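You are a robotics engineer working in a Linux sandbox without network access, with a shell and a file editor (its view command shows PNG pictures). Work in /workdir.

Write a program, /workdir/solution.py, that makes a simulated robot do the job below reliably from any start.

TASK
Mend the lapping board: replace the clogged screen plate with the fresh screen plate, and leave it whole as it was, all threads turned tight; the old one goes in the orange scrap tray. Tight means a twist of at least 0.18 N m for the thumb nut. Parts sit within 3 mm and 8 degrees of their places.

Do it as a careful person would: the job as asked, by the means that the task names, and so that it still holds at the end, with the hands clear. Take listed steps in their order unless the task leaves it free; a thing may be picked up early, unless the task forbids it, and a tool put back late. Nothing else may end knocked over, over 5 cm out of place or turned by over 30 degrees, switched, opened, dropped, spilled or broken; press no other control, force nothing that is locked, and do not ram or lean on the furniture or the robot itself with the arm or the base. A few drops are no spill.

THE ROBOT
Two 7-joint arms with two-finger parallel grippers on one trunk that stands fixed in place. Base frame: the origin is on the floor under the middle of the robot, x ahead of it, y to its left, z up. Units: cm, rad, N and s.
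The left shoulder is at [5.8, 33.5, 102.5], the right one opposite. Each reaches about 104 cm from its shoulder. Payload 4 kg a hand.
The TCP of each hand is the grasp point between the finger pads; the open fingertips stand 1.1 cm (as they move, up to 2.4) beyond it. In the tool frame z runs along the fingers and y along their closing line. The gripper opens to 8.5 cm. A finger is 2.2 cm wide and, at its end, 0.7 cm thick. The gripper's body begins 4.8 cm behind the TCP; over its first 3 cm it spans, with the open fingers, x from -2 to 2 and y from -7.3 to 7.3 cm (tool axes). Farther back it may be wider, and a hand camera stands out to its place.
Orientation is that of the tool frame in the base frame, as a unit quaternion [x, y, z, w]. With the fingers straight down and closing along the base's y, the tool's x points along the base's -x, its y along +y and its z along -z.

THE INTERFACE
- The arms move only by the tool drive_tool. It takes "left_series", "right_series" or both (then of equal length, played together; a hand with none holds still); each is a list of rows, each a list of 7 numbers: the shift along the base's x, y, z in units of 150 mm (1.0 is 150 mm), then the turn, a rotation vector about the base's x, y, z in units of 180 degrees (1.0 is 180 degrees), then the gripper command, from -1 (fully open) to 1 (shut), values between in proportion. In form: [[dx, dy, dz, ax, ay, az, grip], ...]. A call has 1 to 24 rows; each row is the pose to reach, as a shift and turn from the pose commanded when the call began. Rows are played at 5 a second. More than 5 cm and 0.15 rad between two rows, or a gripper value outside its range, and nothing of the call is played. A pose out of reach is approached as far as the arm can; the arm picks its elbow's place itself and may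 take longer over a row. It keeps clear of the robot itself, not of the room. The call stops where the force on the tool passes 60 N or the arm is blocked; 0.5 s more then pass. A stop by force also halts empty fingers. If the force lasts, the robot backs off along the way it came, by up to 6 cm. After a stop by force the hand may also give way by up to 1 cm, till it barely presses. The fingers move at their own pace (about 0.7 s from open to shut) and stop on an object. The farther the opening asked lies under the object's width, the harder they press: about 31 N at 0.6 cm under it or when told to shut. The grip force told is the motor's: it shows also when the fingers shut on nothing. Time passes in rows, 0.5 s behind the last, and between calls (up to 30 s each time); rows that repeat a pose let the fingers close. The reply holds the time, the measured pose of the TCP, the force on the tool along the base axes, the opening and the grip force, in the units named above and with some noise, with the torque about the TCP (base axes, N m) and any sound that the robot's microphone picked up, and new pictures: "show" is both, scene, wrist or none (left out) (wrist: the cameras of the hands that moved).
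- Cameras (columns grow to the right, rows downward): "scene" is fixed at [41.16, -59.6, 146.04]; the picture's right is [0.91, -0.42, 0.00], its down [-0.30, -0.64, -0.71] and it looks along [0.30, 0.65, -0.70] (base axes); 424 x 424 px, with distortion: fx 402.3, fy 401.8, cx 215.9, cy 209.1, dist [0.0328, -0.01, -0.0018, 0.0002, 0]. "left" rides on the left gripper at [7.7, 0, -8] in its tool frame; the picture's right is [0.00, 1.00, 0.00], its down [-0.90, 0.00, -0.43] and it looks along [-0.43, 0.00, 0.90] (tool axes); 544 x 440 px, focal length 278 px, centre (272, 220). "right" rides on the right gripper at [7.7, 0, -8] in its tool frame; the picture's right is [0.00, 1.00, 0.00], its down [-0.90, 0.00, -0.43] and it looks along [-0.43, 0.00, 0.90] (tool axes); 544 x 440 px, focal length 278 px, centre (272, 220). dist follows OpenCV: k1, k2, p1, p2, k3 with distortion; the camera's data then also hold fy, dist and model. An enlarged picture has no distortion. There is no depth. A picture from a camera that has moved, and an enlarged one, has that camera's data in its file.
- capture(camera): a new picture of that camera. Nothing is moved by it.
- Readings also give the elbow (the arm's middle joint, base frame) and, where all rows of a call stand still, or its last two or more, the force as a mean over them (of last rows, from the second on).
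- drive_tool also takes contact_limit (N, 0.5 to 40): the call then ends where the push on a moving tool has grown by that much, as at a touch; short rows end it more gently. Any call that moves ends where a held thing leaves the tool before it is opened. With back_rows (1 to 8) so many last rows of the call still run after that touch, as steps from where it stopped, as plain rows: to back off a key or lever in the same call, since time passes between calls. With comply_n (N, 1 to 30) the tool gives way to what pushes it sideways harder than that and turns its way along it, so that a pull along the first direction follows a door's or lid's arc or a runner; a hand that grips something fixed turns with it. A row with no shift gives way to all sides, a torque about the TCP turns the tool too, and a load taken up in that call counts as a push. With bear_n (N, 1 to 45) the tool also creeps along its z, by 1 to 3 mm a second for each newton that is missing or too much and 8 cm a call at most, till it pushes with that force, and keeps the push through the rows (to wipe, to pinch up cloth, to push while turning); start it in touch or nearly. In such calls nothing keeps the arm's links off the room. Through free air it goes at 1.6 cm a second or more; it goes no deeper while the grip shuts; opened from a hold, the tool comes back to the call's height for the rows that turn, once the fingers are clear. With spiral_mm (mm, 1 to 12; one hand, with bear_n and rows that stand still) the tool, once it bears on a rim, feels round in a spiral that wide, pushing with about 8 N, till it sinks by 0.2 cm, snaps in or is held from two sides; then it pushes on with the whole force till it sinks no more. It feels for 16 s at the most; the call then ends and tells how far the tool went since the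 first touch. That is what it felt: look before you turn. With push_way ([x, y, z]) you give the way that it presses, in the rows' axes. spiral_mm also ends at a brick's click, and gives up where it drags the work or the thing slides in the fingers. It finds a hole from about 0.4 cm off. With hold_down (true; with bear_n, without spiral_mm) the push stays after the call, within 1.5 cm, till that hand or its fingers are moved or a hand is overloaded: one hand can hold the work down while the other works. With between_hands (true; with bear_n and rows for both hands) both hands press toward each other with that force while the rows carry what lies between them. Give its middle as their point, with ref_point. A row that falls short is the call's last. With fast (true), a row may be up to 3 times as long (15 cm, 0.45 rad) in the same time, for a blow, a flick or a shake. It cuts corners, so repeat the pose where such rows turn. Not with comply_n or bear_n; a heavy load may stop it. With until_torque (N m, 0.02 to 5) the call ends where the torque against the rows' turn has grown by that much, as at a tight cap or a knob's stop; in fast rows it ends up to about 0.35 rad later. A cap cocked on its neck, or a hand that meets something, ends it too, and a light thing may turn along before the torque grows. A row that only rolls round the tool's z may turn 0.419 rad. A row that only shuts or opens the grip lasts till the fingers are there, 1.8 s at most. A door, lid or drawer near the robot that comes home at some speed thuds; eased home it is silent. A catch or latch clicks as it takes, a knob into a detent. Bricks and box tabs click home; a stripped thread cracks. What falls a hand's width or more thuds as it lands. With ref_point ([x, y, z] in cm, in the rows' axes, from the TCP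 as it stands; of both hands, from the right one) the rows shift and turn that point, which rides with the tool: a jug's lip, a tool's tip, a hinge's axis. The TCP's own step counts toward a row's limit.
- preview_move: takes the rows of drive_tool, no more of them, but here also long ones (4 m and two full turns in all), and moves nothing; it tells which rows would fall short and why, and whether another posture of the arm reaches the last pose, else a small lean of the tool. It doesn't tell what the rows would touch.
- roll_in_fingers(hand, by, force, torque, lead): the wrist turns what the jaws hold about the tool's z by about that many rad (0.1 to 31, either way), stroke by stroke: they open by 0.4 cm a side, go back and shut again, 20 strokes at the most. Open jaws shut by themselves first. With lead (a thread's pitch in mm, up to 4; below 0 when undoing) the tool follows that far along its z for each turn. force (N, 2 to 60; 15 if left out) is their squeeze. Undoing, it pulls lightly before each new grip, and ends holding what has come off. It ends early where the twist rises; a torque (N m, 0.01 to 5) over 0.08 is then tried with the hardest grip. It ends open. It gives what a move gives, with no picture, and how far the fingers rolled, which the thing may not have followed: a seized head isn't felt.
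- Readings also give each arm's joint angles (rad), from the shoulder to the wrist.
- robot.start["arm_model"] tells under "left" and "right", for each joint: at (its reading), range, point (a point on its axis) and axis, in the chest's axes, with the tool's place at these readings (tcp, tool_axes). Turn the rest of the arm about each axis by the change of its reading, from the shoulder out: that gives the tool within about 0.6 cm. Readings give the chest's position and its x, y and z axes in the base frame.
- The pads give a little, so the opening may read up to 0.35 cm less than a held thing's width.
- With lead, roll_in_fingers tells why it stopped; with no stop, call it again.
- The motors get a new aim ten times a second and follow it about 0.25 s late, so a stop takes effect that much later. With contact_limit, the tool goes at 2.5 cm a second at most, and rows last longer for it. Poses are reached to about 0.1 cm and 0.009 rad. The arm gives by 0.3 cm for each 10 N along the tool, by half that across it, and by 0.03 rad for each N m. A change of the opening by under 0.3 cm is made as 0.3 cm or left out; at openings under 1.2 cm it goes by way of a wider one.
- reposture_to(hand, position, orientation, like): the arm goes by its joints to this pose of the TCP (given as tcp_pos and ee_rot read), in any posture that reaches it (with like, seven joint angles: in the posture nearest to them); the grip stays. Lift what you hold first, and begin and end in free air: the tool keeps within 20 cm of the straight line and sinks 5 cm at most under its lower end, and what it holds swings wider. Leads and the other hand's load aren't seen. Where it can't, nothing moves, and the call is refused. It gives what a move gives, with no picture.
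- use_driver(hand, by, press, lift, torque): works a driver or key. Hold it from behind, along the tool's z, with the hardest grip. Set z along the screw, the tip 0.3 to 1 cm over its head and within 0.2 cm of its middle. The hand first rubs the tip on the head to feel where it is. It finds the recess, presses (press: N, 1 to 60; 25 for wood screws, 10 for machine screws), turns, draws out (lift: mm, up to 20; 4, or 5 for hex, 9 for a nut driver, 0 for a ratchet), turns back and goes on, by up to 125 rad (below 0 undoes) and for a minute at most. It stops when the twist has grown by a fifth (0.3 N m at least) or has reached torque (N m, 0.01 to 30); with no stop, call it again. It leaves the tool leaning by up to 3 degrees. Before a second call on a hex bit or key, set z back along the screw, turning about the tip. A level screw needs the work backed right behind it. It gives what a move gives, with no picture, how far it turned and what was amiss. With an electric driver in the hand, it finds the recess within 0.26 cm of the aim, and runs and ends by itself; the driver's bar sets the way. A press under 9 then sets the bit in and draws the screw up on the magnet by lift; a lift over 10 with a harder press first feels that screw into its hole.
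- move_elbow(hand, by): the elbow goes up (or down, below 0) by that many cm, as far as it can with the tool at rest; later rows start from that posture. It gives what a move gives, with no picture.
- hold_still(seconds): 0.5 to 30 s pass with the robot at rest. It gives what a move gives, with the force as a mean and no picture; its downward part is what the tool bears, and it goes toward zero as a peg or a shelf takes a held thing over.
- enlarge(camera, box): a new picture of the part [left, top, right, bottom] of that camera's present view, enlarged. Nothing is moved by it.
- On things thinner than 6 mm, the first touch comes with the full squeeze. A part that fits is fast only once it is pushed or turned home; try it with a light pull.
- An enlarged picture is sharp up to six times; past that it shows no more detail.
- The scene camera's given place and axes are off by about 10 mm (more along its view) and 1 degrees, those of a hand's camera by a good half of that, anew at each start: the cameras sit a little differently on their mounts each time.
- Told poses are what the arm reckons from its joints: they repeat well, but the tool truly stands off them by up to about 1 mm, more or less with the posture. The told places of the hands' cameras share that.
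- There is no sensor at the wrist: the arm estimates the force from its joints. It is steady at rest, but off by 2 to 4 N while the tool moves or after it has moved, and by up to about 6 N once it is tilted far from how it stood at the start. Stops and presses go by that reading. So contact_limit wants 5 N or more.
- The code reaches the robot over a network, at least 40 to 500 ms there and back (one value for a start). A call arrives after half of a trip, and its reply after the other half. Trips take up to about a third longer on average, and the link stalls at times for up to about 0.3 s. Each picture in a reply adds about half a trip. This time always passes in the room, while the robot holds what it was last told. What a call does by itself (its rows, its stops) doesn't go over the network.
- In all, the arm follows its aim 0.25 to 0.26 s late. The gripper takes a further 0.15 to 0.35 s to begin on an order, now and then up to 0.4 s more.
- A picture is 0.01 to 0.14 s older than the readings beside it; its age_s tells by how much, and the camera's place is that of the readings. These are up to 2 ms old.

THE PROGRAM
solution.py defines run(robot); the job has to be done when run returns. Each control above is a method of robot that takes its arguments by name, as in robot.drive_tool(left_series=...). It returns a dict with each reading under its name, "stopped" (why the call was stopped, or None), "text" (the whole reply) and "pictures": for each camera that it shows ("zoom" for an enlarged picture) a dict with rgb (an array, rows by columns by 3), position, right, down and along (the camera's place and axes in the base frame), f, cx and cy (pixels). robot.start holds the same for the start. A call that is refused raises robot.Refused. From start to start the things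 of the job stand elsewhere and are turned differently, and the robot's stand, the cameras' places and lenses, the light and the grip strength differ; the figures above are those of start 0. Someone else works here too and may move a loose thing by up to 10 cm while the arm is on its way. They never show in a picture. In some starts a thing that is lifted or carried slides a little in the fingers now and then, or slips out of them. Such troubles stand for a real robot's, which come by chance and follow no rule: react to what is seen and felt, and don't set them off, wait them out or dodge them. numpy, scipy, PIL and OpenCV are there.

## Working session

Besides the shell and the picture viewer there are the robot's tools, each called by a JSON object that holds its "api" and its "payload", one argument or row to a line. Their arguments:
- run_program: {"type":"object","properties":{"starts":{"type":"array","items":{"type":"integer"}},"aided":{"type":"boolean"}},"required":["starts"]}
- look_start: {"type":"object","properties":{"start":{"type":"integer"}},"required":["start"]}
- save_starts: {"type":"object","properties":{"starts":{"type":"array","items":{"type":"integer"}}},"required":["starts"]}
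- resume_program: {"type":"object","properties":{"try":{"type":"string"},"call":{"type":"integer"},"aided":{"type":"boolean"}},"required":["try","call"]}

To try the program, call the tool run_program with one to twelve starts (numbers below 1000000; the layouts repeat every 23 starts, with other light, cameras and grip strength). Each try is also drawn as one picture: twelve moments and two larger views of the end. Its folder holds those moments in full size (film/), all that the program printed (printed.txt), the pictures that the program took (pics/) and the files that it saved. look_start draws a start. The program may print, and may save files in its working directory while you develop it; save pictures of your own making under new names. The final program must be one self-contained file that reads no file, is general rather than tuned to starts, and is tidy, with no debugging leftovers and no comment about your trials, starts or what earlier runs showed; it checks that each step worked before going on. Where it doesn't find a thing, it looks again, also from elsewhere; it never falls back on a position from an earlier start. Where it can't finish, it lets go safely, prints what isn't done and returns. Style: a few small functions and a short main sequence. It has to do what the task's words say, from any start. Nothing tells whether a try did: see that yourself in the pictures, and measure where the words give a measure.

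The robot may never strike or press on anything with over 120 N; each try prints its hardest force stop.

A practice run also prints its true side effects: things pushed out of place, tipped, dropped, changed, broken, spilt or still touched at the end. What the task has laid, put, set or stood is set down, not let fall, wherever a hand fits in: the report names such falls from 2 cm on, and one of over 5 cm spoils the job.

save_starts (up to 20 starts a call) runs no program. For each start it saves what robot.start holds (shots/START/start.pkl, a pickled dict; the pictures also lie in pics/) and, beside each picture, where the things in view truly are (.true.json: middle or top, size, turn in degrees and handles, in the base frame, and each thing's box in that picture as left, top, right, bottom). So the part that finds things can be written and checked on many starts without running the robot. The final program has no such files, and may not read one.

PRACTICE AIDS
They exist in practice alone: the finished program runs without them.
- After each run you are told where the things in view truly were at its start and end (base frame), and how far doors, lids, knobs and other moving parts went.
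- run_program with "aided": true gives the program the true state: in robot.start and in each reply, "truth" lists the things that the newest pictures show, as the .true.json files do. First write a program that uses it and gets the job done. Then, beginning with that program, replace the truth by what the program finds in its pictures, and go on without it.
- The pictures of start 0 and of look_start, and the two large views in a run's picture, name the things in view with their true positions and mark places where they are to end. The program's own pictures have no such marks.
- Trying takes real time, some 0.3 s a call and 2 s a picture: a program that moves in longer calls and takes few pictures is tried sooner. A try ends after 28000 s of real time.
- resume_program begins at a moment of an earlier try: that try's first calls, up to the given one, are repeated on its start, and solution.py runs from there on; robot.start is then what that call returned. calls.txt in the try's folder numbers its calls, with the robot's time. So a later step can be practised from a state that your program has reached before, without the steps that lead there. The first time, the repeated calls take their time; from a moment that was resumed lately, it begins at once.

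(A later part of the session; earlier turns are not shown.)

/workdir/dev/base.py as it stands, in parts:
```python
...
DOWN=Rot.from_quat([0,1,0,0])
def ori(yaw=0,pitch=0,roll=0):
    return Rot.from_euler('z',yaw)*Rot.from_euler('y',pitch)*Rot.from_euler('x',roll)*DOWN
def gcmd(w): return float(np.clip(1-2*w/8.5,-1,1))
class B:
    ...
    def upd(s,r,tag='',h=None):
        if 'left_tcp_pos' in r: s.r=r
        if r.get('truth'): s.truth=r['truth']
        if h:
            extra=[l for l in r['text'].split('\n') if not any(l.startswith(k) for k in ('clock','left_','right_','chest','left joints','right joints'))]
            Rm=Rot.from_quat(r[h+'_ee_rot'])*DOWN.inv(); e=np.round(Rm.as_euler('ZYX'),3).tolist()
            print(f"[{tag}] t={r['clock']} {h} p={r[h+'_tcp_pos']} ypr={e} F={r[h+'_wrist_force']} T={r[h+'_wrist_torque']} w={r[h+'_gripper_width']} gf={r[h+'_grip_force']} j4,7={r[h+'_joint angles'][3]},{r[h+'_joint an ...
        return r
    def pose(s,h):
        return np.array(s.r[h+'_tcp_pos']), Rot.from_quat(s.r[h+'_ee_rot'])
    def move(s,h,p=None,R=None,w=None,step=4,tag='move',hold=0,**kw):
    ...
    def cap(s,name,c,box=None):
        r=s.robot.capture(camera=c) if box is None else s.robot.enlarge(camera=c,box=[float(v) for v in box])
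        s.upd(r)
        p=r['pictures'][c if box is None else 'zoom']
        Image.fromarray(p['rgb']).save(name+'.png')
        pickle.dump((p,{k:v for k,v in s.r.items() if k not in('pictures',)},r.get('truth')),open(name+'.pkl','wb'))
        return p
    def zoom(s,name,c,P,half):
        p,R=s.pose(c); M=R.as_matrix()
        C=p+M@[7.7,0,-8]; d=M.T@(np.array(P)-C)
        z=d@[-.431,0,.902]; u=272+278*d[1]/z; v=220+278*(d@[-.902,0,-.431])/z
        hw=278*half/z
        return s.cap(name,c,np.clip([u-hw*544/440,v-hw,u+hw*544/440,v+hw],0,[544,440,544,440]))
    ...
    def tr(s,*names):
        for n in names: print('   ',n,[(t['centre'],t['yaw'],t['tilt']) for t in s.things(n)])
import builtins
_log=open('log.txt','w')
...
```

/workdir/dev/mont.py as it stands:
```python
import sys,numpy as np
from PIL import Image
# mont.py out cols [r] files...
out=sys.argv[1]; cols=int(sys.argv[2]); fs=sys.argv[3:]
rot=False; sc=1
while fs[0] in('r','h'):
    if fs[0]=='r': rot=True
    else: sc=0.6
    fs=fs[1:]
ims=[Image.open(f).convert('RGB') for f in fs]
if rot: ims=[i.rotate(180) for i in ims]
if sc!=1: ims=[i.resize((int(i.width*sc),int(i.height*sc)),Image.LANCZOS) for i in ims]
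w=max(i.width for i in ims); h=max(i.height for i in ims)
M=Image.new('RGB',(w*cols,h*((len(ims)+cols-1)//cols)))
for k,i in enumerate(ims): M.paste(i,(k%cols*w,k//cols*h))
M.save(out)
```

View /workdir/m.png

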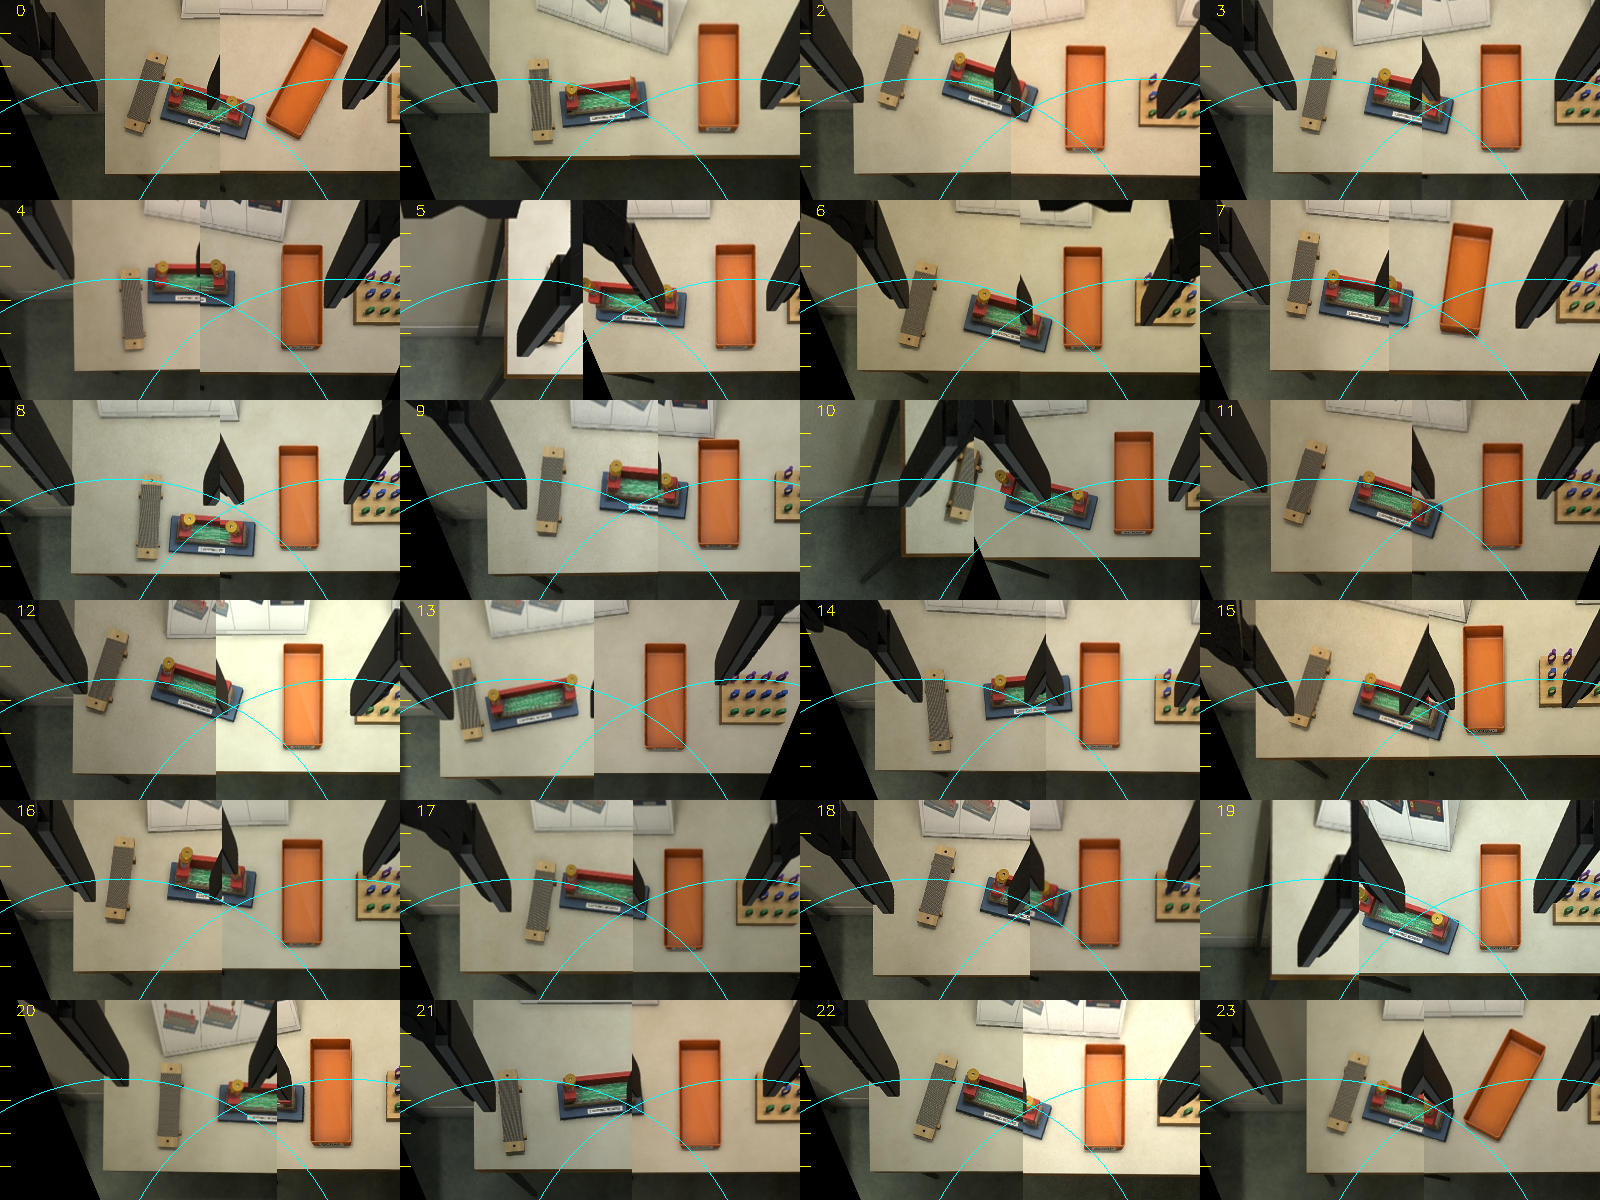

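```bash
cd /workdir; python3 - <<'E'
s=open('dev/base.py').read()
s=s.replace("import builtins","""    def yaw(s,h):
        e=(s.pose(h)[1]*DOWN.inv()).as_euler('ZYX')[0]; j7=s.r[h+'_joint angles'][6]
        guess=2.5-j7
        return e+2*np.pi*np.round((guess-e)/2/np.pi)
    def go(s,h,p,yaw=None,pitch=0,roll=0,w=None,step=4,tag='go',hold=0,**kw):
        p0,R0=s.pose(h); y0=s.yaw(h); e=(R0*DOWN.inv()).as_euler('ZYX')
        if yaw is None: yaw=y0
        if w is not None: s.g[h]=gcmd(w)
        a0=np.array([y0,e[1],e[2]]); a1=np.array([yaw,pitch,roll]); d=np.array(p)-p0
        n=int(max(np.linalg.norm(d)/step,np.linalg.norm(a1-a0)/0.135))+1
        if n+hold>22:
            a=(a0+a1)/2; s.go(h,p0+d/2,*a,step=step,tag=tag); return s.go(h,p,yaw,pitch,roll,step=step,tag=tag,hold=hold,**kw)
        rows=[list(d*(i+1)/n/15)+list((ori(*(a0+(a1-a0)*(i+1)/n))*R0.inv()).as_rotvec()/np.pi)+[s.g[h]] for i in range(n)]
        return s.rows(h,rows+[rows[-1]]*hold,tag,**kw)
    def grip(s,h,w,tag='grip'):
        return s.rows(h,[[0,0,0,0,0,0,gcmd(w)]],tag)
    def up(s,h,dz,**kw):
        p,R=s.pose(h); return s.move(h,p+[0,0,dz],**kw)
    def unscrew(s,h):
        A=5.6; n=14; g=gcmd(2.0); o=gcmd(4.0)
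        for k in range(10):
            s.rows(h,[[0,0,0,0,0,0,g]]+[[0,0,0.1*A/2/np.pi*(i+1)/n/15,0,0,A*(i+1)/n/np.pi,g] for i in range(n)],'turn')
            if k>=7:
                p,R=s.pose(h)
                r=s.move(h,p+[0,0,1.0],step=0.25,contact_limit=6,tag='pull'); s.tr('thumb nut')
                if not r['stopped']: break
            s.rows(h,[[0,0,0,0,0,0,o]]+[[0,0,0,0,0,-A*(i+1)/n/np.pi,o] for i in range(n)],'back')
import builtins""")
open('dev/base.py','w').write(s)
E
cat > dev/e5.py <<'E'
def run(robot):
    b=B(robot); h='left'; b.g[h]=gcmd(2.0)
    a=np.radians(-16); Y=np.pi+a
    n=np.array([np.cos(a),np.sin(a),0]); u=np.array([-np.sin(a),np.cos(a),0])
    SL=np.array([68.7,17.15,0]); SR=np.array([63.1,-2.1,0]); Z=np.array([0,0,1.])
    def held(name): 
        p,R=b.pose(h); b.zoom(name,h,p-1.2*Z,3)
    b.up(h,2); held('nut_held')
    b.go(h,SL+86*Z-4*n,Y); b.cap('a0',h); b.zoom('stud_a',h,SL+80.5*Z,2.5)
    # the left hand seen by the right camera
    b.go('right',[50,-5,92],0.9,pitch=-0.9); b.cap('hand0','right'); b.cap('hand1','scene',[130,80,260,210])
    b.go('right',[45,-20,100],0)
    PN=np.array([54,30,0.]); PC=np.array([53,23,0.]); PK=np.array([53,16,0.])
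    b.go(h,PN+86*Z); b.go(h,PN+77.5*Z); b.go(h,PN+75*Z,contact_limit=5,step=.4); b.tr('thumb nut')
    b.grip(h,4.2); b.up(h,4); b.go(h,PN+84*Z-5*n); b.zoom('nut_table',h,PN+75*Z,3); b.tr('thumb nut')
    # finger tip lengths
    for w in (0,2.1,4.4,5.6,8.5):
        b.go(h,PC+78*Z,Y,w=w,hold=3); b.go(h,PC+74*Z,contact_limit=5,step=.4,tag='touch%s'%w); b.up(h,1.5)
    # collar
    b.go(h,PC+88*Z); b.go(h,SL+88*Z-7.7*n,w=3.4); b.zoom('collar_top',h,SL+80*Z,3)
    b.go(h,SL+85*Z); b.go(h,SL+82.3*Z); b.go(h,SL+81.45*Z,contact_limit=5,step=.4); held('collar_pre')
    b.grip(h,1.2); b.up(h,2,step=.5); b.up(h,3); held('collar_held'); b.tr('nylon collar')
    b.go(h,PC+86*Z); b.go(h,PC+77.5*Z); b.go(h,PC+75*Z,contact_limit=5,step=.4); b.tr('nylon collar')
    b.grip(h,3.4); b.up(h,4); b.go(h,PC+84*Z-5*n); b.zoom('collar_table',h,PC+75*Z,3); b.cap('a1',h); b.tr('nylon collar')
    b.go(h,[50,35,95],Y)
    h='right'
    b.go(h,SR+90*Z,-0.2,w=4.2); b.cap('a2',h); b.go(h,SR+82*Z,-0.2); b.go(h,SR+82*Z,-0.2)
    b.unscrew(h); b.up(h,3)
    PN=np.array([52,-18,0.]); PC=np.array([52,-11,0.])
    b.go(h,PN+86*Z,Y); b.go(h,PN+77.5*Z); b.go(h,PN+75*Z,contact_limit=5,step=.4); b.tr('thumb nut')
    b.grip(h,3.6); b.go(h,PN+86*Z)
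    b.go(h,SR+86*Z); b.go(h,SR+82.3*Z); b.go(h,SR+81.45*Z,contact_limit=5,step=.4)
    b.grip(h,1.2); b.up(h,2,step=.5); b.up(h,3)
    b.go(h,PC+86*Z); b.go(h,PC+77.5*Z); b.go(h,PC+75*Z,contact_limit=5,step=.4); b.tr('nylon collar')
    b.grip(h,3.4); b.up(h,10)
    b.go(h,SR+88*Z-7.7*n); b.cap('a3',h); b.zoom('fence_end',h,SR+79*Z,4)
    b.go(h,[45,-20,100])
    h='left'; C=(SL+SR)/2
    b.go(h,C+92*Z-7.7*n,w=8.5); b.cap('a4',h)
E
cat dev/base.py dev/e5.py > solution.py
```

```text
(no output)
```

{"api": "resume_program", "payload": {
  "try": "006_start0",
  "call": 34,
  "aided": true
}}

```text
start 0: the program ran to its end; ended at 324 s after 94 calls; force stops 0; side effects: none; picture: runs/008_start0/film.png
truly, at the start (base frame, cm): lapping board middle [65.9, 7.5, 77.5], turned -106.0 degrees; fresh screen plate middle [71.6, 25.5, 75.6], turned -18.0 degrees; guide fence middle [65.9, 7.5, 78.0], turned -106.0 degrees; screen clamp middle [68.7, 17.1, 77.6], turned -106.0 degrees; nylon collar middle [68.7, 17.1, 79.4], turned -106.0 degrees; screen clamp middle [63.1, -2.1, 77.6], turned -106.0 degrees; nylon collar middle [63.1, -2.1, 79.4], turned -106.0 degrees; thumb nut middle [68.7, 17.1, 80.5], turned -106.0 degrees; thumb nut middle [63.1, -2.1, 80.5], turned -106.0 degrees; clogged screen plate middle [65.9, 7.5, 76.6], turned -106.0 degrees; orange scrap tray top [72.6, -21.3, 74.4], turned 62.0 degrees; plate rest middle [71.6, 25.5, 74.6], turned -108.0 degrees; scrap tray middle [72.6, -21.3, 75.4], turned 62.0 degrees
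truly, at the end (base frame, cm): lapping board middle [65.7, 7.3, 77.5], turned -107.0 degrees; fresh screen plate middle [71.6, 25.5, 75.6], turned -18.0 degrees; guide fence middle [65.7, 7.3, 78.0], turned -107.0 degrees; screen clamp middle [68.6, 16.9, 77.6], turned -107.0 degrees; nylon collar middle [53.0, 22.9, 74.4], turned -105.0 degrees; screen clamp middle [62.8, -2.2, 77.6], turned -107.0 degrees; nylon collar middle [52.0, -10.9, 74.4], turned -104.0 degrees; thumb nut middle [54.1, 30.0, 74.7], turned -166.0 degrees; thumb nut middle [52.1, -17.8, 74.7], turned 42.0 degrees; clogged screen plate middle [65.7, 7.3, 76.6], turned -107.0 degrees; orange scrap tray top [72.6, -21.3, 74.4], turned 62.0 degrees; plate rest middle [71.6, 25.5, 74.6], turned -108.0 degrees; scrap tray middle [72.6, -21.3, 75.4], turned 62.0 degrees; wax signet pattern middle [69.5, -48.7, 76.4], turned -90.0 degrees
```

```bash
cd /workdir; d=$(ls -d runs/* | tail -1); echo $d; grep -v -E "^\[(go|move|back|turn)\].*stop=None \[\]" $d/log.txt | sed 's/; the commanded pose.*//; s/the force on the tool changed by as much as was asked/contact/' | cut -c1-260; cd $d;  python3 ../../dev/mont.py /workdir/m.png 3 nut_held.png stud_a.png nut_table.png collar_top.png collar_held.png collar_table.png fence_end.png hand0.png hand1.png
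```

```text
runs/008_start0
[go] t=128.5 left p=[54.06, 30.02, 76.34] ypr=[2.863, 0.001, -0.006] F=[-1.3, -1.5, 1.1] T=[0.4, -0.16, 0.04] w=2.87 gf=30.0 j4,7=1.752,0.862 stop=stopped in row 5 (left hand): contact
    thumb nut [([54.0, 29.9, 74.8], -165.0, 0), ([63.1, -2.1, 80.5], -106.0, 0)]
[grip] t=129.8 left p=[54.06, 30.02, 76.33] ypr=[2.863, 0.001, -0.006] F=[-1.3, -1.7, 0.9] T=[0.39, -0.21, 0.06] w=4.16 gf=0.1 j4,7=1.751,0.862 stop=None []
    thumb nut [([54.1, 29.9, 74.7], -165.0, 0), ([63.1, -2.1, 80.5], -106.0, 0)]
[touch0] t=136.9 left p=[53.02, 23.13, 76.33] ypr=[2.865, -0.001, 0.004] F=[-1.5, -0.2, 1.7] T=[0.19, -0.38, 0.15] w=0.0 gf=24.6 j4,7=1.751,0.721 stop=stopped in row 6 (left hand): contact
[touch2.1] t=141.5 left p=[53.01, 23.06, 76.39] ypr=[2.865, -0.001, -0.006] F=[0.1, -1.5, 2.2] T=[0.15, -0.31, 0.29] w=2.08 gf=0.1 j4,7=1.752,0.707 stop=stopped in row 6 (left hand): contact
[touch4.4] t=146.1 left p=[53.03, 22.97, 76.16] ypr=[2.865, -0.002, 0.002] F=[-1.6, -0.3, 2.3] T=[0.01, -0.26, 0.08] w=4.39 gf=0.3 j4,7=1.751,0.707 stop=stopped in row 6 (left hand): contact
[touch5.6] t=150.8 left p=[52.97, 22.98, 75.95] ypr=[2.863, -0.001, -0.006] F=[0.1, -0.9, 1.7] T=[0.1, 0.13, 0.2] w=5.61 gf=0.0 j4,7=1.754,0.696 stop=stopped in row 7 (left hand): contact
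[touch8.5] t=156.1 left p=[52.94, 23.07, 75.08] ypr=[2.863, -0.002, 0.002] F=[0.1, -1.7, 1.7] T=[0.17, -0.06, 0.3] w=8.51 gf=0.2 j4,7=1.756,0.705 stop=stopped in row 10 (left hand): contact
[grip] t=166.8 left p=[68.74, 17.17, 81.48] ypr=[2.861, 0.004, -0.001] F=[0.0, 2.0, 0.2] T=[0.13, -0.23, 0.04] w=2.08 gf=25.9 j4,7=0.981,0.374 stop=None []
    nylon collar [([68.7, 17.0, 84.4], -105.0, 0), ([63.1, -2.1, 79.4], -106.0, 0)]
[go] t=176.7 left p=[52.98, 23.0, 76.51] ypr=[2.861, -0.002, -0.002] F=[0.3, -1.6, 0.5] T=[0.35, -0.06, 0.16] w=2.08 gf=26.0 j4,7=1.749,0.686 stop=stopped in row 5 (left hand): contact
    nylon collar [([52.9, 22.9, 74.4], -105.0, 0), ([63.1, -2.1, 79.4], -106.0, 0)]
[grip] t=178.1 left p=[52.99, 23.0, 76.51] ypr=[2.861, -0.003, -0.004] F=[0.4, -1.6, 0.4] T=[0.38, -0.05, 0.17] w=3.4 gf=0.1 j4,7=1.749,0.686 stop=None []
    nylon collar [([53.0, 22.9, 74.4], -105.0, 0), ([63.1, -2.1, 79.4], -106.0, 0)]
[turn] t=193.7 right p=[63.02, -2.06, 82.06] ypr=[0.983, -0.014, -0.012] F=[3.4, 6.5, -0.6] T=[-0.35, -0.27, 0.04] w=2.87 gf=30.1 j4,7=0.948,3.058 stop=None ['right hand out of reach, approached as far as the arm can: row 5 (row 5: joint 7 at its end (1 is at 
[pull] t=287.5 right p=[62.82, -2.27, 83.65] ypr=[0.981, -0.012, -0.011] F=[0.0, 1.8, -3.8] T=[-0.29, 0.1, 0.05] w=2.81 gf=29.9 j4,7=0.941,3.056 stop=None []
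    thumb nut [([54.1, 30.0, 74.7], -166.0, 0), ([62.9, -2.2, 82.1], 43.0, 1)]
[move] t=289.2 right p=[62.93, -2.3, 83.65] ypr=[0.981, -0.012, -0.011] F=[-1.1, 0.5, -0.9] T=[-0.13, -0.02, 0.08] w=2.81 gf=29.8 j4,7=0.937,3.06 stop=None ['right hand out of reach, approached as far as the arm can: row 1 (row 1: joint 7 at its end (1 is at t
[go] t=290.2 right p=[62.84, -2.48, 83.63] ypr=[0.981, -0.012, -0.011] F=[-0.4, 0.8, -1.3] T=[-0.11, 0.1, 0.12] w=2.81 gf=29.7 j4,7=0.948,3.056 stop=None ['right hand out of reach, approached as far as the arm can: row 1 (row 1: joint 7 at its end (1 is at the
[go] t=294.6 right p=[52.0, -18.0, 76.39] ypr=[0.979, 0.004, 0.0] F=[-1.0, -0.7, -0.8] T=[0.09, -0.12, 0.19] w=2.81 gf=29.2 j4,7=1.689,2.772 stop=stopped in row 5 (right hand): contact
    thumb nut [([54.1, 30.0, 74.7], -166.0, 0), ([52.1, -17.9, 74.8], 43.0, 0)]
[grip] t=296.7 right p=[51.97, -18.08, 76.4] ypr=[0.979, 0.004, 0.0] F=[-0.4, -0.2, -1.0] T=[-0.01, -0.09, 0.17] w=3.6 gf=0.1 j4,7=1.689,2.773 stop=None []
[go] t=300.3 right p=[62.33, -3.21, 85.95] ypr=[0.981, 0.001, -0.002] F=[-0.6, 1.0, -1.6] T=[-0.11, -0.1, 0.15] w=3.6 gf=0.2 j4,7=0.935,3.063 stop=None ['right hand out of reach, approached as far as the arm can: row 5 (row 5: joint 7 at its end (1 is at the s
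[go] t=301.4 right p=[62.72, -2.85, 84.14] ypr=[0.972, 0.001, -0.002] F=[-1.1, 0.2, -2.3] T=[0.03, -0.11, 0.17] w=3.6 gf=0.0 j4,7=0.929,3.061 stop=None ['right hand out of reach, approached as far as the arm can: row 1 (row 1: joint 7 at its end (1 is at the s
[grip] t=305.8 right p=[63.08, -2.12, 81.45] ypr=[0.972, 0.001, -0.002] F=[-0.5, 0.5, 3.0] T=[-0.11, -0.08, 0.09] w=2.01 gf=31.0 j4,7=0.918,3.063 stop=None []
[move] t=307.0 right p=[63.06, -2.14, 81.67] ypr=[0.963, 0.0, 0.0] F=[-0.7, 3.1, -3.2] T=[-0.05, -0.01, -0.04] w=1.95 gf=31.3 j4,7=0.918,3.056 stop=None ['right hand out of reach, approached as far as the arm can: row 2 (row 2: joint 7 at its end (1 is at the 
[move] t=308.0 right p=[63.08, -2.16, 83.21] ypr=[0.959, -0.006, 0.003] F=[-1.5, 5.1, -3.6] T=[0.03, -0.15, -0.05] w=1.95 gf=30.2 j4,7=0.908,3.056 stop=None ['right hand out of reach, approached as far as the arm can: row 1 (row 1: joint 7 at its end (1 is at 
[go] t=312.9 right p=[51.89, -11.04, 76.56] ypr=[0.954, 0.004, 0.005] F=[-1.3, 0.2, -3.1] T=[0.03, -0.09, 0.24] w=1.95 gf=30.3 j4,7=1.59,2.691 stop=stopped in row 5 (right hand): contact
    nylon collar [([53.0, 22.9, 74.4], -105.0, 0), ([52.0, -10.9, 74.5], -104.0, 7)]
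[grip] t=314.3 right p=[51.9, -11.03, 76.55] ypr=[0.954, 0.004, 0.005] F=[-1.0, 0.4, -3.6] T=[0.03, -0.09, 0.24] w=3.37 gf=0.0 j4,7=1.59,2.691 stop=None []
```

View /workdir/m.png

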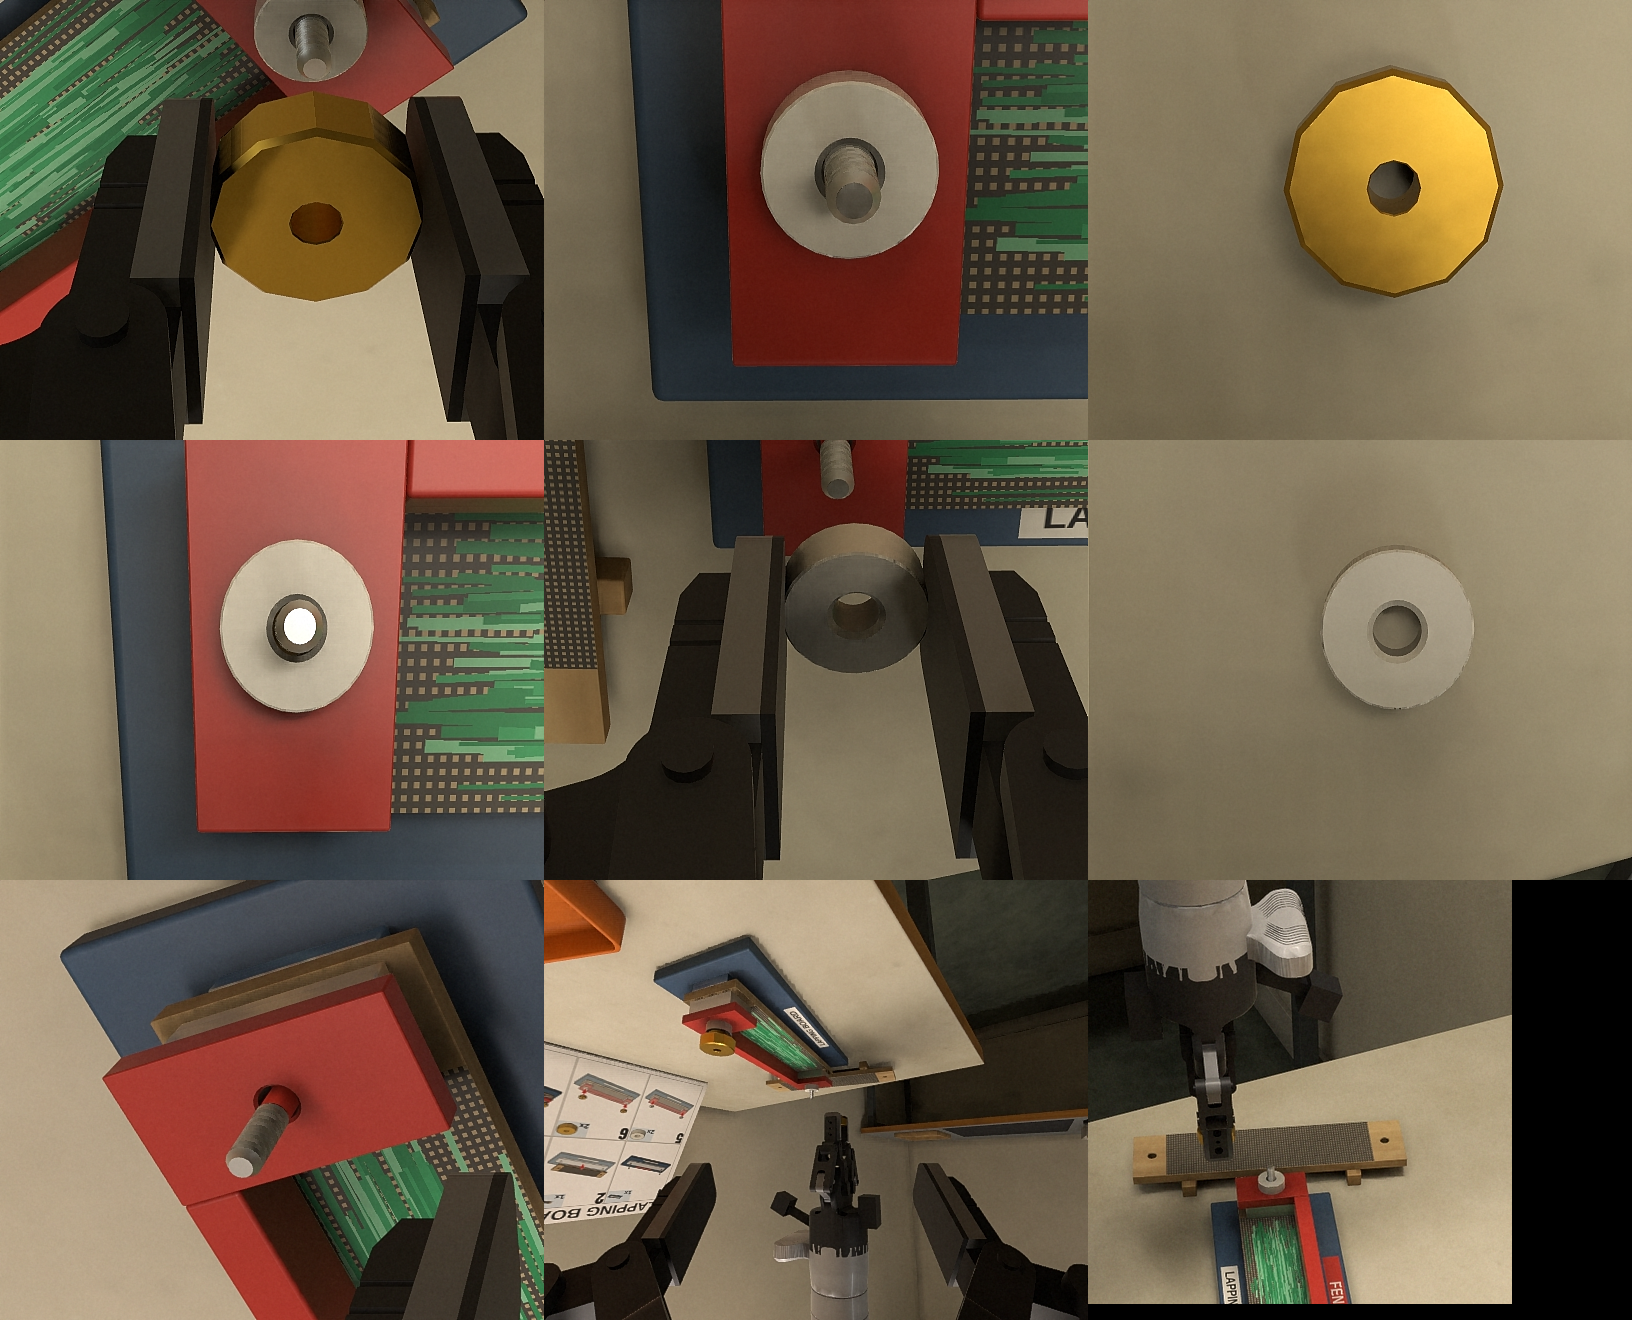

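```bash
cd /workdir; python3 - <<'E'
s=open('dev/base.py').read()
s=s.replace("guess=2.5-j7","guess=(2.5-j7)*(1 if h=='left' else -1)")
open('dev/base.py','w').write(s)
E
cat > dev/e6.py <<'E'
def run(robot):
    b=B(robot); h='left'
    a=np.radians(-16.8); Y=np.pi+a
    n=np.array([np.cos(a),np.sin(a),0]); u=np.array([-np.sin(a),np.cos(a),0])
    SL=np.array([68.6,16.95,0]); SR=np.array([62.82,-2.2,0]); Z=np.array([0,0,1.]); C=(SL+SR)/2
    def held(name,half=3): 
        p,R=b.pose(h); b.zoom(name,h,p-1.2*Z,half)
    def weigh():
        b.upd(robot.hold_still(seconds=1),'weigh',h)
    b.go(h,SL+88*Z-7.7*n); b.zoom('fence_top',h,SL+79*Z,4)
    G=C+2.2*n+2.5*u; Y2=Y+np.pi/2
    b.go(h,G+86*Z,Y2,w=2.8); b.cap('b0',h); b.go(h,G+81.5*Z); b.go(h,G+79.9*Z,contact_limit=5,step=.4); b.cap('b1',h); weigh()
    b.grip(h,0.4); b.up(h,3.5,step=.4); b.tr('guide fence','screen clamp'); b.up(h,1); weigh(); b.cap('fence_held',h)
    PF=np.array([55.5,6,0.])
    b.go(h,PF+85*Z,1.5*np.pi-0.15); b.go(h,PF+78*Z); b.cap('b2',h); b.go(h,PF+75*Z,contact_limit=5,step=.4); b.tr('guide fence')
    b.grip(h,2.8); b.tr('guide fence'); b.up(h,10); b.tr('guide fence'); b.cap('fence_table',h)
    b.go(h,PF+90*Z-[7,0,0],np.pi); b.cap('fence_table2',h)
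    for k,(S,P) in enumerate(((SL,np.array([53,37,0.])-[0,0,0]),(SR,np.array([60,-9.5,0.])))):
        if k==0: P=np.array([58,34.5,0.])
        if k==1:
            b.go(h,[50,35,95],Y); h='right'; Y-=2*np.pi; P=np.array([52,-25,0.])
        b.go(h,S+88*Z-7.7*n,Y,w=4.2); b.zoom('clamp_top%d'%k,h,S+78*Z,3.5)
        b.go(h,S+85*Z); b.go(h,S+81*Z); b.go(h,S+79.5*Z,contact_limit=5,step=.4)
        b.grip(h,2.0); b.up(h,4.5,step=.5); b.up(h,2); held('clamp_held%d'%k,3.5); b.tr('screen clamp')
        b.go(h,P+86*Z); b.go(h,P+77.5*Z); b.go(h,P+75*Z,contact_limit=5,step=.4); b.tr('screen clamp')
        b.grip(h,4.2); b.up(h,9); b.go(h,P+85*Z-5*n); b.zoom('clamp_table%d'%k,h,P+75*Z,3.5)
    # old plate, right hand
    b.go(h,C+90*Z-7.7*n,Y,w=8.5); b.cap('oldplate',h)
    G=C-2.5*u
    b.go(h,G+88*Z,a+np.pi/2-2*np.pi,w=7); b.go(h,G+79.5*Z); b.go(h,G+77.9*Z,contact_limit=5,step=.4); b.cap('b3',h); weigh()
    b.grip(h,4.8); b.up(h,5.5,step=.5); b.up(h,1); weigh(); b.cap('old_held',h); b.tr('clogged screen plate')
    t=np.radians(-28); T=np.array([72.6,-21.3,0])-2.5*np.array([np.cos(t),np.sin(t),0])
    b.go(h,T+85*Z,t-0*np.pi if 0 else t-np.pi*0); 
E
python3 - <<'E'
s=open('/workdir/dev/e6.py').read()
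s=s[:s.index("    t=np.radians(-28)")]+'''    t=np.radians(-28); T=np.array([72.6,-21.3,0])+2.5*np.array([np.cos(t),np.sin(t),0])
    b.go(h,T+85*Z,t-np.pi); b.cap('b4',h); b.go(h,T+78*Z); b.go(h,T+75*Z,contact_limit=5,step=.4); b.tr('clogged screen plate')
    b.grip(h,6.6); b.up(h,9); b.cap('b5',h); b.tr('clogged screen plate','scrap tray')
    b.go(h,[45,-25,100])
    h='left'; Y+=2*np.pi
    b.go(h,C+90*Z-7.7*n,Y,w=8.5); b.cap('bare',h); b.zoom('bareL',h,SL+78*Z,4); b.zoom('bareR',h,SR+78*Z,4)
    b.go(h,SL+88*Z-7.7*n,Y); b.zoom('bareL2',h,SL+78*Z,4)
    b.go(h,SL+88*Z-3*n,Y); b.zoom('bareL3',h,SL+78*Z,4)
    f=np.radians(-18); fn=np.array([np.cos(f),np.sin(f),0]); F=np.array([71.6,25.5,0])
    b.go(h,F+92*Z-3*fn,f+np.pi); b.cap('fresh0',h)
    b.go(h,F+88*Z+2.5*fn,w=7);  b.cap('fresh1',h)
'''
open('/workdir/dev/e6.py','w').write(s)
E
cat > dev/show.sh <<'E'
#!/bin/bash
d=${1:-$(ls -d /workdir/runs/* | tail -1)}; echo $d
grep -v -E "^\[(go|move|back|turn)\].*stop=None \[\]" $d/log.txt | sed 's/; the commanded pose.*//; s/the force on the tool changed by as much as was asked/contact/; s/stop=None \[\]//' | cut -c1-${W:-250}
E
chmod +x dev/show.sh; cat dev/base.py dev/e6.py > solution.py
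```

```text
(no output)
```

{"api": "resume_program", "payload": {
  "try": "008_start0",
  "call": 128,
  "aided": true
}}

```text
start 0: the program ran to its end; ended at 460 s after 88 calls; force stops 0; side effects: none; picture: runs/009_start0/film.png
truly, at the start (base frame, cm): lapping board middle [65.9, 7.5, 77.5], turned -106.0 degrees; fresh screen plate middle [71.6, 25.5, 75.6], turned -18.0 degrees; guide fence middle [65.9, 7.5, 78.0], turned -106.0 degrees; screen clamp middle [68.7, 17.1, 77.6], turned -106.0 degrees; nylon collar middle [68.7, 17.1, 79.4], turned -106.0 degrees; screen clamp middle [63.1, -2.1, 77.6], turned -106.0 degrees; nylon collar middle [63.1, -2.1, 79.4], turned -106.0 degrees; thumb nut middle [68.7, 17.1, 80.5], turned -106.0 degrees; thumb nut middle [63.1, -2.1, 80.5], turned -106.0 degrees; clogged screen plate middle [65.9, 7.5, 76.6], turned -106.0 degrees; orange scrap tray top [72.6, -21.3, 74.4], turned 62.0 degrees; plate rest middle [71.6, 25.5, 74.6], turned -108.0 degrees; scrap tray middle [72.6, -21.3, 75.4], turned 62.0 degrees
truly, at the end (base frame, cm): lapping board middle [65.7, 7.3, 77.5], turned -107.0 degrees; fresh screen plate middle [71.6, 25.5, 75.6], turned -18.0 degrees; guide fence middle [52.8, 3.9, 74.5], turned -98.0 degrees; screen clamp middle [58.1, 34.3, 74.6], turned -107.0 degrees; nylon collar middle [53.0, 22.9, 74.4], turned -105.0 degrees; screen clamp middle [52.0, -25.0, 74.6], turned -106.0 degrees; nylon collar middle [52.0, -10.9, 74.4], turned -104.0 degrees; thumb nut middle [54.1, 30.0, 74.7], turned -166.0 degrees; thumb nut middle [52.1, -17.8, 74.7], turned 42.0 degrees; clogged screen plate middle [72.7, -21.3, 74.8], turned -29.0 degrees; orange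 scrap tray top [72.6, -21.3, 74.4], turned 62.0 degrees; plate rest middle [71.6, 25.5, 74.6], turned -108.0 degrees; scrap tray middle [72.6, -21.3, 75.4], turned 62.0 degrees; wax signet pattern middle [69.5, -48.7, 76.4], turned -90.0 degrees; lapping board leaflet middle [104.3, -6.0, 87.3], turned -91.0 degrees; wax bezel pattern middle [74.1, -48.7, 76.6], turned -90.0 degrees
```

```bash
cd /workdir; tail -2 runs/008_start0/calls.txt; dev/show.sh; d=$(ls -d runs/* | tail -1); cd $d;  python3 ../../dev/mont.py /workdir/m.png 3 fence_held.png fence_table.png fence_table2.png clamp_top0.png clamp_held0.png clamp_table0.png old_held.png bare.png fresh1.png
```

```text
127 323.5 s drive_tool
128 323.8 s capture
/workdir/runs/009_start0
[weigh] t=335.6 left p=[68.56, 9.03, 79.94] ypr=[-1.867, -0.001, 0.002] F=[-1.2, -0.7, 1.0] T=[0.24, -0.29, 0.11] w=2.84 gf=0.2 j4,7=0.853,-1.26 
[grip] t=337.2 left p=[68.56, 9.03, 79.94] ypr=[-1.867, -0.002, 0.003] F=[-1.2, -0.6, 1.0] T=[0.19, -0.27, 0.11] w=1.19 gf=25.7 j4,7=0.855,-1.26 
    guide fence [([65.7, 7.4, 81.5], -107.0, 0)]
    screen clamp [([68.6, 16.9, 77.6], -107.0, 0), ([62.8, -2.2, 77.6], -107.0, 0)]
[weigh] t=342.6 left p=[68.5, 9.09, 84.39] ypr=[-1.867, 0.0, 0.003] F=[-2.1, -1.0, -3.0] T=[0.08, -0.48, -0.01] w=1.19 gf=25.2 j4,7=0.81,-1.279 
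[go] t=349.4 left p=[55.58, 5.96, 76.83] ypr=[-1.718, 0.001, -0.002] F=[-1.4, -1.0, 0.1] T=[0.2, -0.33, 0.23] w=1.19 gf=25.4 j4,7=1.419,-1.269 stop=stopped in row 5 (left hand): contact
    guide fence [([53.0, 3.8, 75.0], -98.0, 0)]
[grip] t=351.5 left p=[55.51, 6.01, 76.86] ypr=[-1.718, 0.001, -0.002] F=[-0.5, -1.1, -0.3] T=[0.11, -0.22, 0.11] w=2.84 gf=0.0 j4,7=1.422,-1.267 
    guide fence [([52.8, 3.9, 74.5], -98.0, 14)]
    guide fence [([52.8, 3.9, 74.5], -98.0, 14)]
[grip] t=367.1 left p=[68.59, 16.96, 79.48] ypr=[2.848, 0.001, 0.006] F=[-0.5, -1.4, 0.9] T=[0.14, -0.34, 0.06] w=2.81 gf=30.5 j4,7=0.997,0.363 
    screen clamp [([68.6, 16.9, 84.1], -107.0, 0), ([62.8, -2.2, 77.6], -107.0, 0)]
[go] t=376.4 left p=[58.0, 34.41, 76.52] ypr=[2.846, -0.003, -0.004] F=[-0.6, -0.3, 0.9] T=[0.15, 0.05, 0.08] w=2.81 gf=30.6 j4,7=1.595,0.824 stop=stopped in row 5 (left hand): contact
    screen clamp [([58.1, 34.3, 74.6], -107.0, 0), ([62.8, -2.2, 77.6], -107.0, 0)]
[grip] t=377.9 left p=[58.0, 34.41, 76.53] ypr=[2.846, -0.003, -0.004] F=[-0.4, -0.3, 0.7] T=[0.16, 0.06, 0.09] w=4.19 gf=0.0 j4,7=1.593,0.824 
[grip] t=398.0 right p=[62.84, -2.2, 79.61] ypr=[2.853, 0.008, 0.001] F=[-0.5, -0.4, 1.4] T=[-0.03, -0.01, 0.14] w=2.81 gf=30.3 j4,7=0.965,-1.117 
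    screen clamp [([58.1, 34.3, 74.6], -107.0, 0), ([62.8, -2.2, 84.0], -106.0, 0)]
[go] t=407.7 right p=[52.09, -25.02, 76.62] ypr=[2.853, -0.002, 0.0] F=[-1.6, -1.0, 0.3] T=[0.17, -0.16, 0.2] w=2.81 gf=30.1 j4,7=1.759,-1.093 stop=stopped in row 4 (right hand): contact
    screen clamp [([58.1, 34.3, 74.6], -107.0, 0), ([52.0, -25.0, 74.6], -106.0, 0)]
[grip] t=409.2 right p=[52.09, -25.02, 76.62] ypr=[2.853, -0.002, 0.0] F=[-1.3, -1.2, -0.4] T=[0.19, -0.15, 0.21] w=4.19 gf=0.1 j4,7=1.759,-1.093 
[weigh] t=424.6 right p=[64.99, 4.97, 77.87] ypr=[1.28, -0.006, -0.002] F=[-0.6, -1.2, -2.1] T=[0.09, -0.09, 0.14] w=7.0 gf=0.0 j4,7=0.59,-2.571 
[grip] t=426.7 right p=[64.99, 4.97, 77.89] ypr=[1.28, -0.006, -0.002] F=[-0.6, -1.1, -1.9] T=[0.12, -0.11, 0.16] w=5.61 gf=30.8 j4,7=0.588,-2.571 
[weigh] t=432.8 right p=[65.0, 4.97, 84.36] ypr=[1.28, -0.003, -0.002] F=[-0.1, 0.3, -3.4] T=[0.01, -0.02, 0.04] w=5.61 gf=30.3 j4,7=0.496,-2.555 
    clogged screen plate [([65.8, 7.3, 83.1], -107.0, 0)]
[go] t=440.3 right p=[74.88, -22.42, 76.41] ypr=[2.647, 0.0, 0.0] F=[-1.3, -1.8, -0.1] T=[0.21, -0.29, 0.2] w=5.61 gf=30.7 j4,7=0.623,-0.86 stop=stopped in row 6 (right hand): contact
    clogged screen plate [([72.7, -21.3, 75.1], -29.0, 0)]
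[grip] t=441.7 right p=[74.88, -22.42, 76.41] ypr=[2.647, 0.0, 0.0] F=[-1.5, -1.8, -0.3] T=[0.21, -0.26, 0.21] w=6.6 gf=0.0 j4,7=0.623,-0.86 
    clogged screen plate [([72.7, -21.3, 74.8], -29.0, 0)]
    scrap tray [([72.6, -21.3, 75.4], 62.0, 0)]
```

View /workdir/m.png

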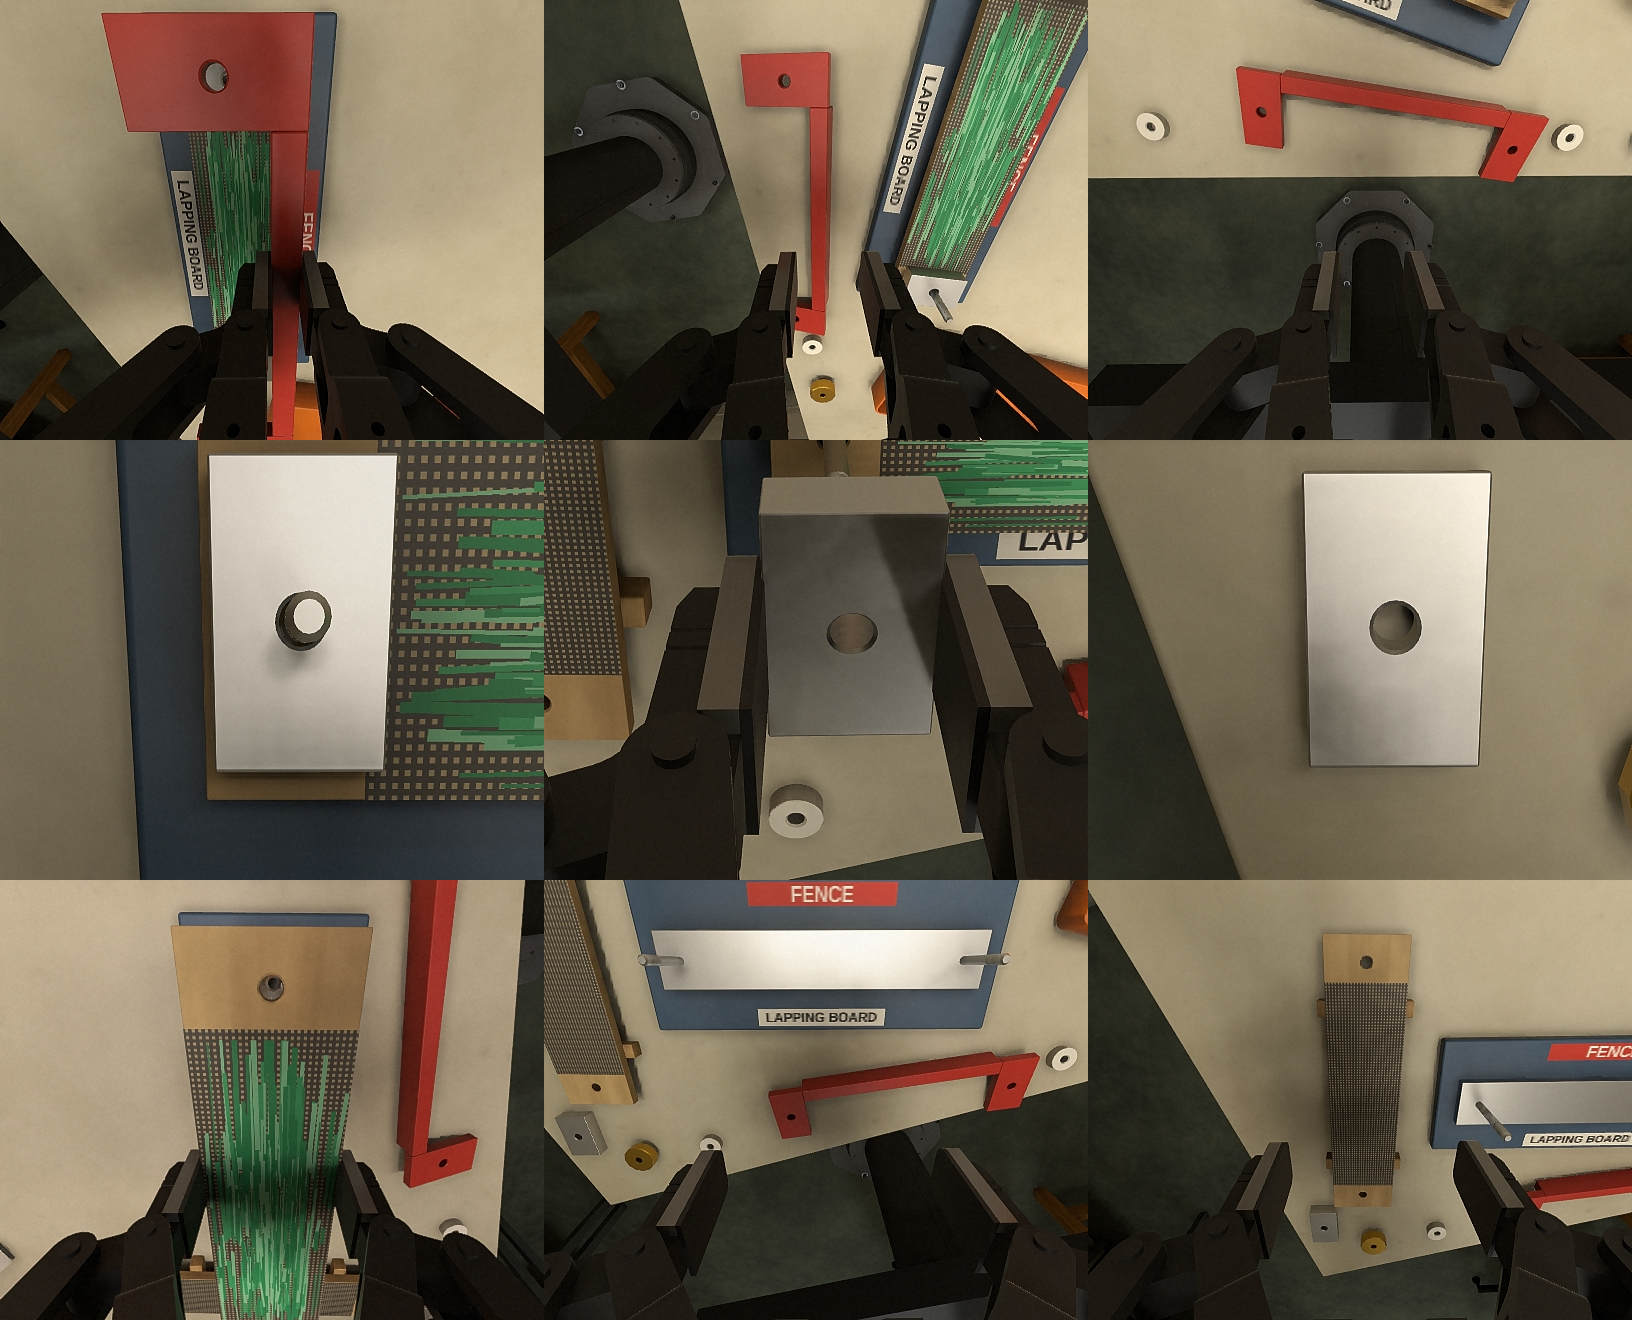

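```bash
cd /workdir; ls runs; tail -1 runs/009_start0/calls.txt; ls runs/009_start0/*.pkl | xargs -n1 basename | tr '\n' ' '
```

```text
003_start0
004_start0
005_start0
006_start0
007_start10
007_start16
007_start21
007_start4
008_start0
009_start0
216 459.9 s capture
b0.pkl b1.pkl b2.pkl b3.pkl b4.pkl b5.pkl bare.pkl bareL.pkl bareL2.pkl bareL3.pkl bareR.pkl clamp_held0.pkl clamp_held1.pkl clamp_table0.pkl clamp_table1.pkl clamp_top0.pkl clamp_top1.pkl fence_held.pkl fence_table.pkl fence_table2.pkl fence_top.pkl fresh0.pkl fresh1.pkl old_held.pkl oldplate.pkl 
```

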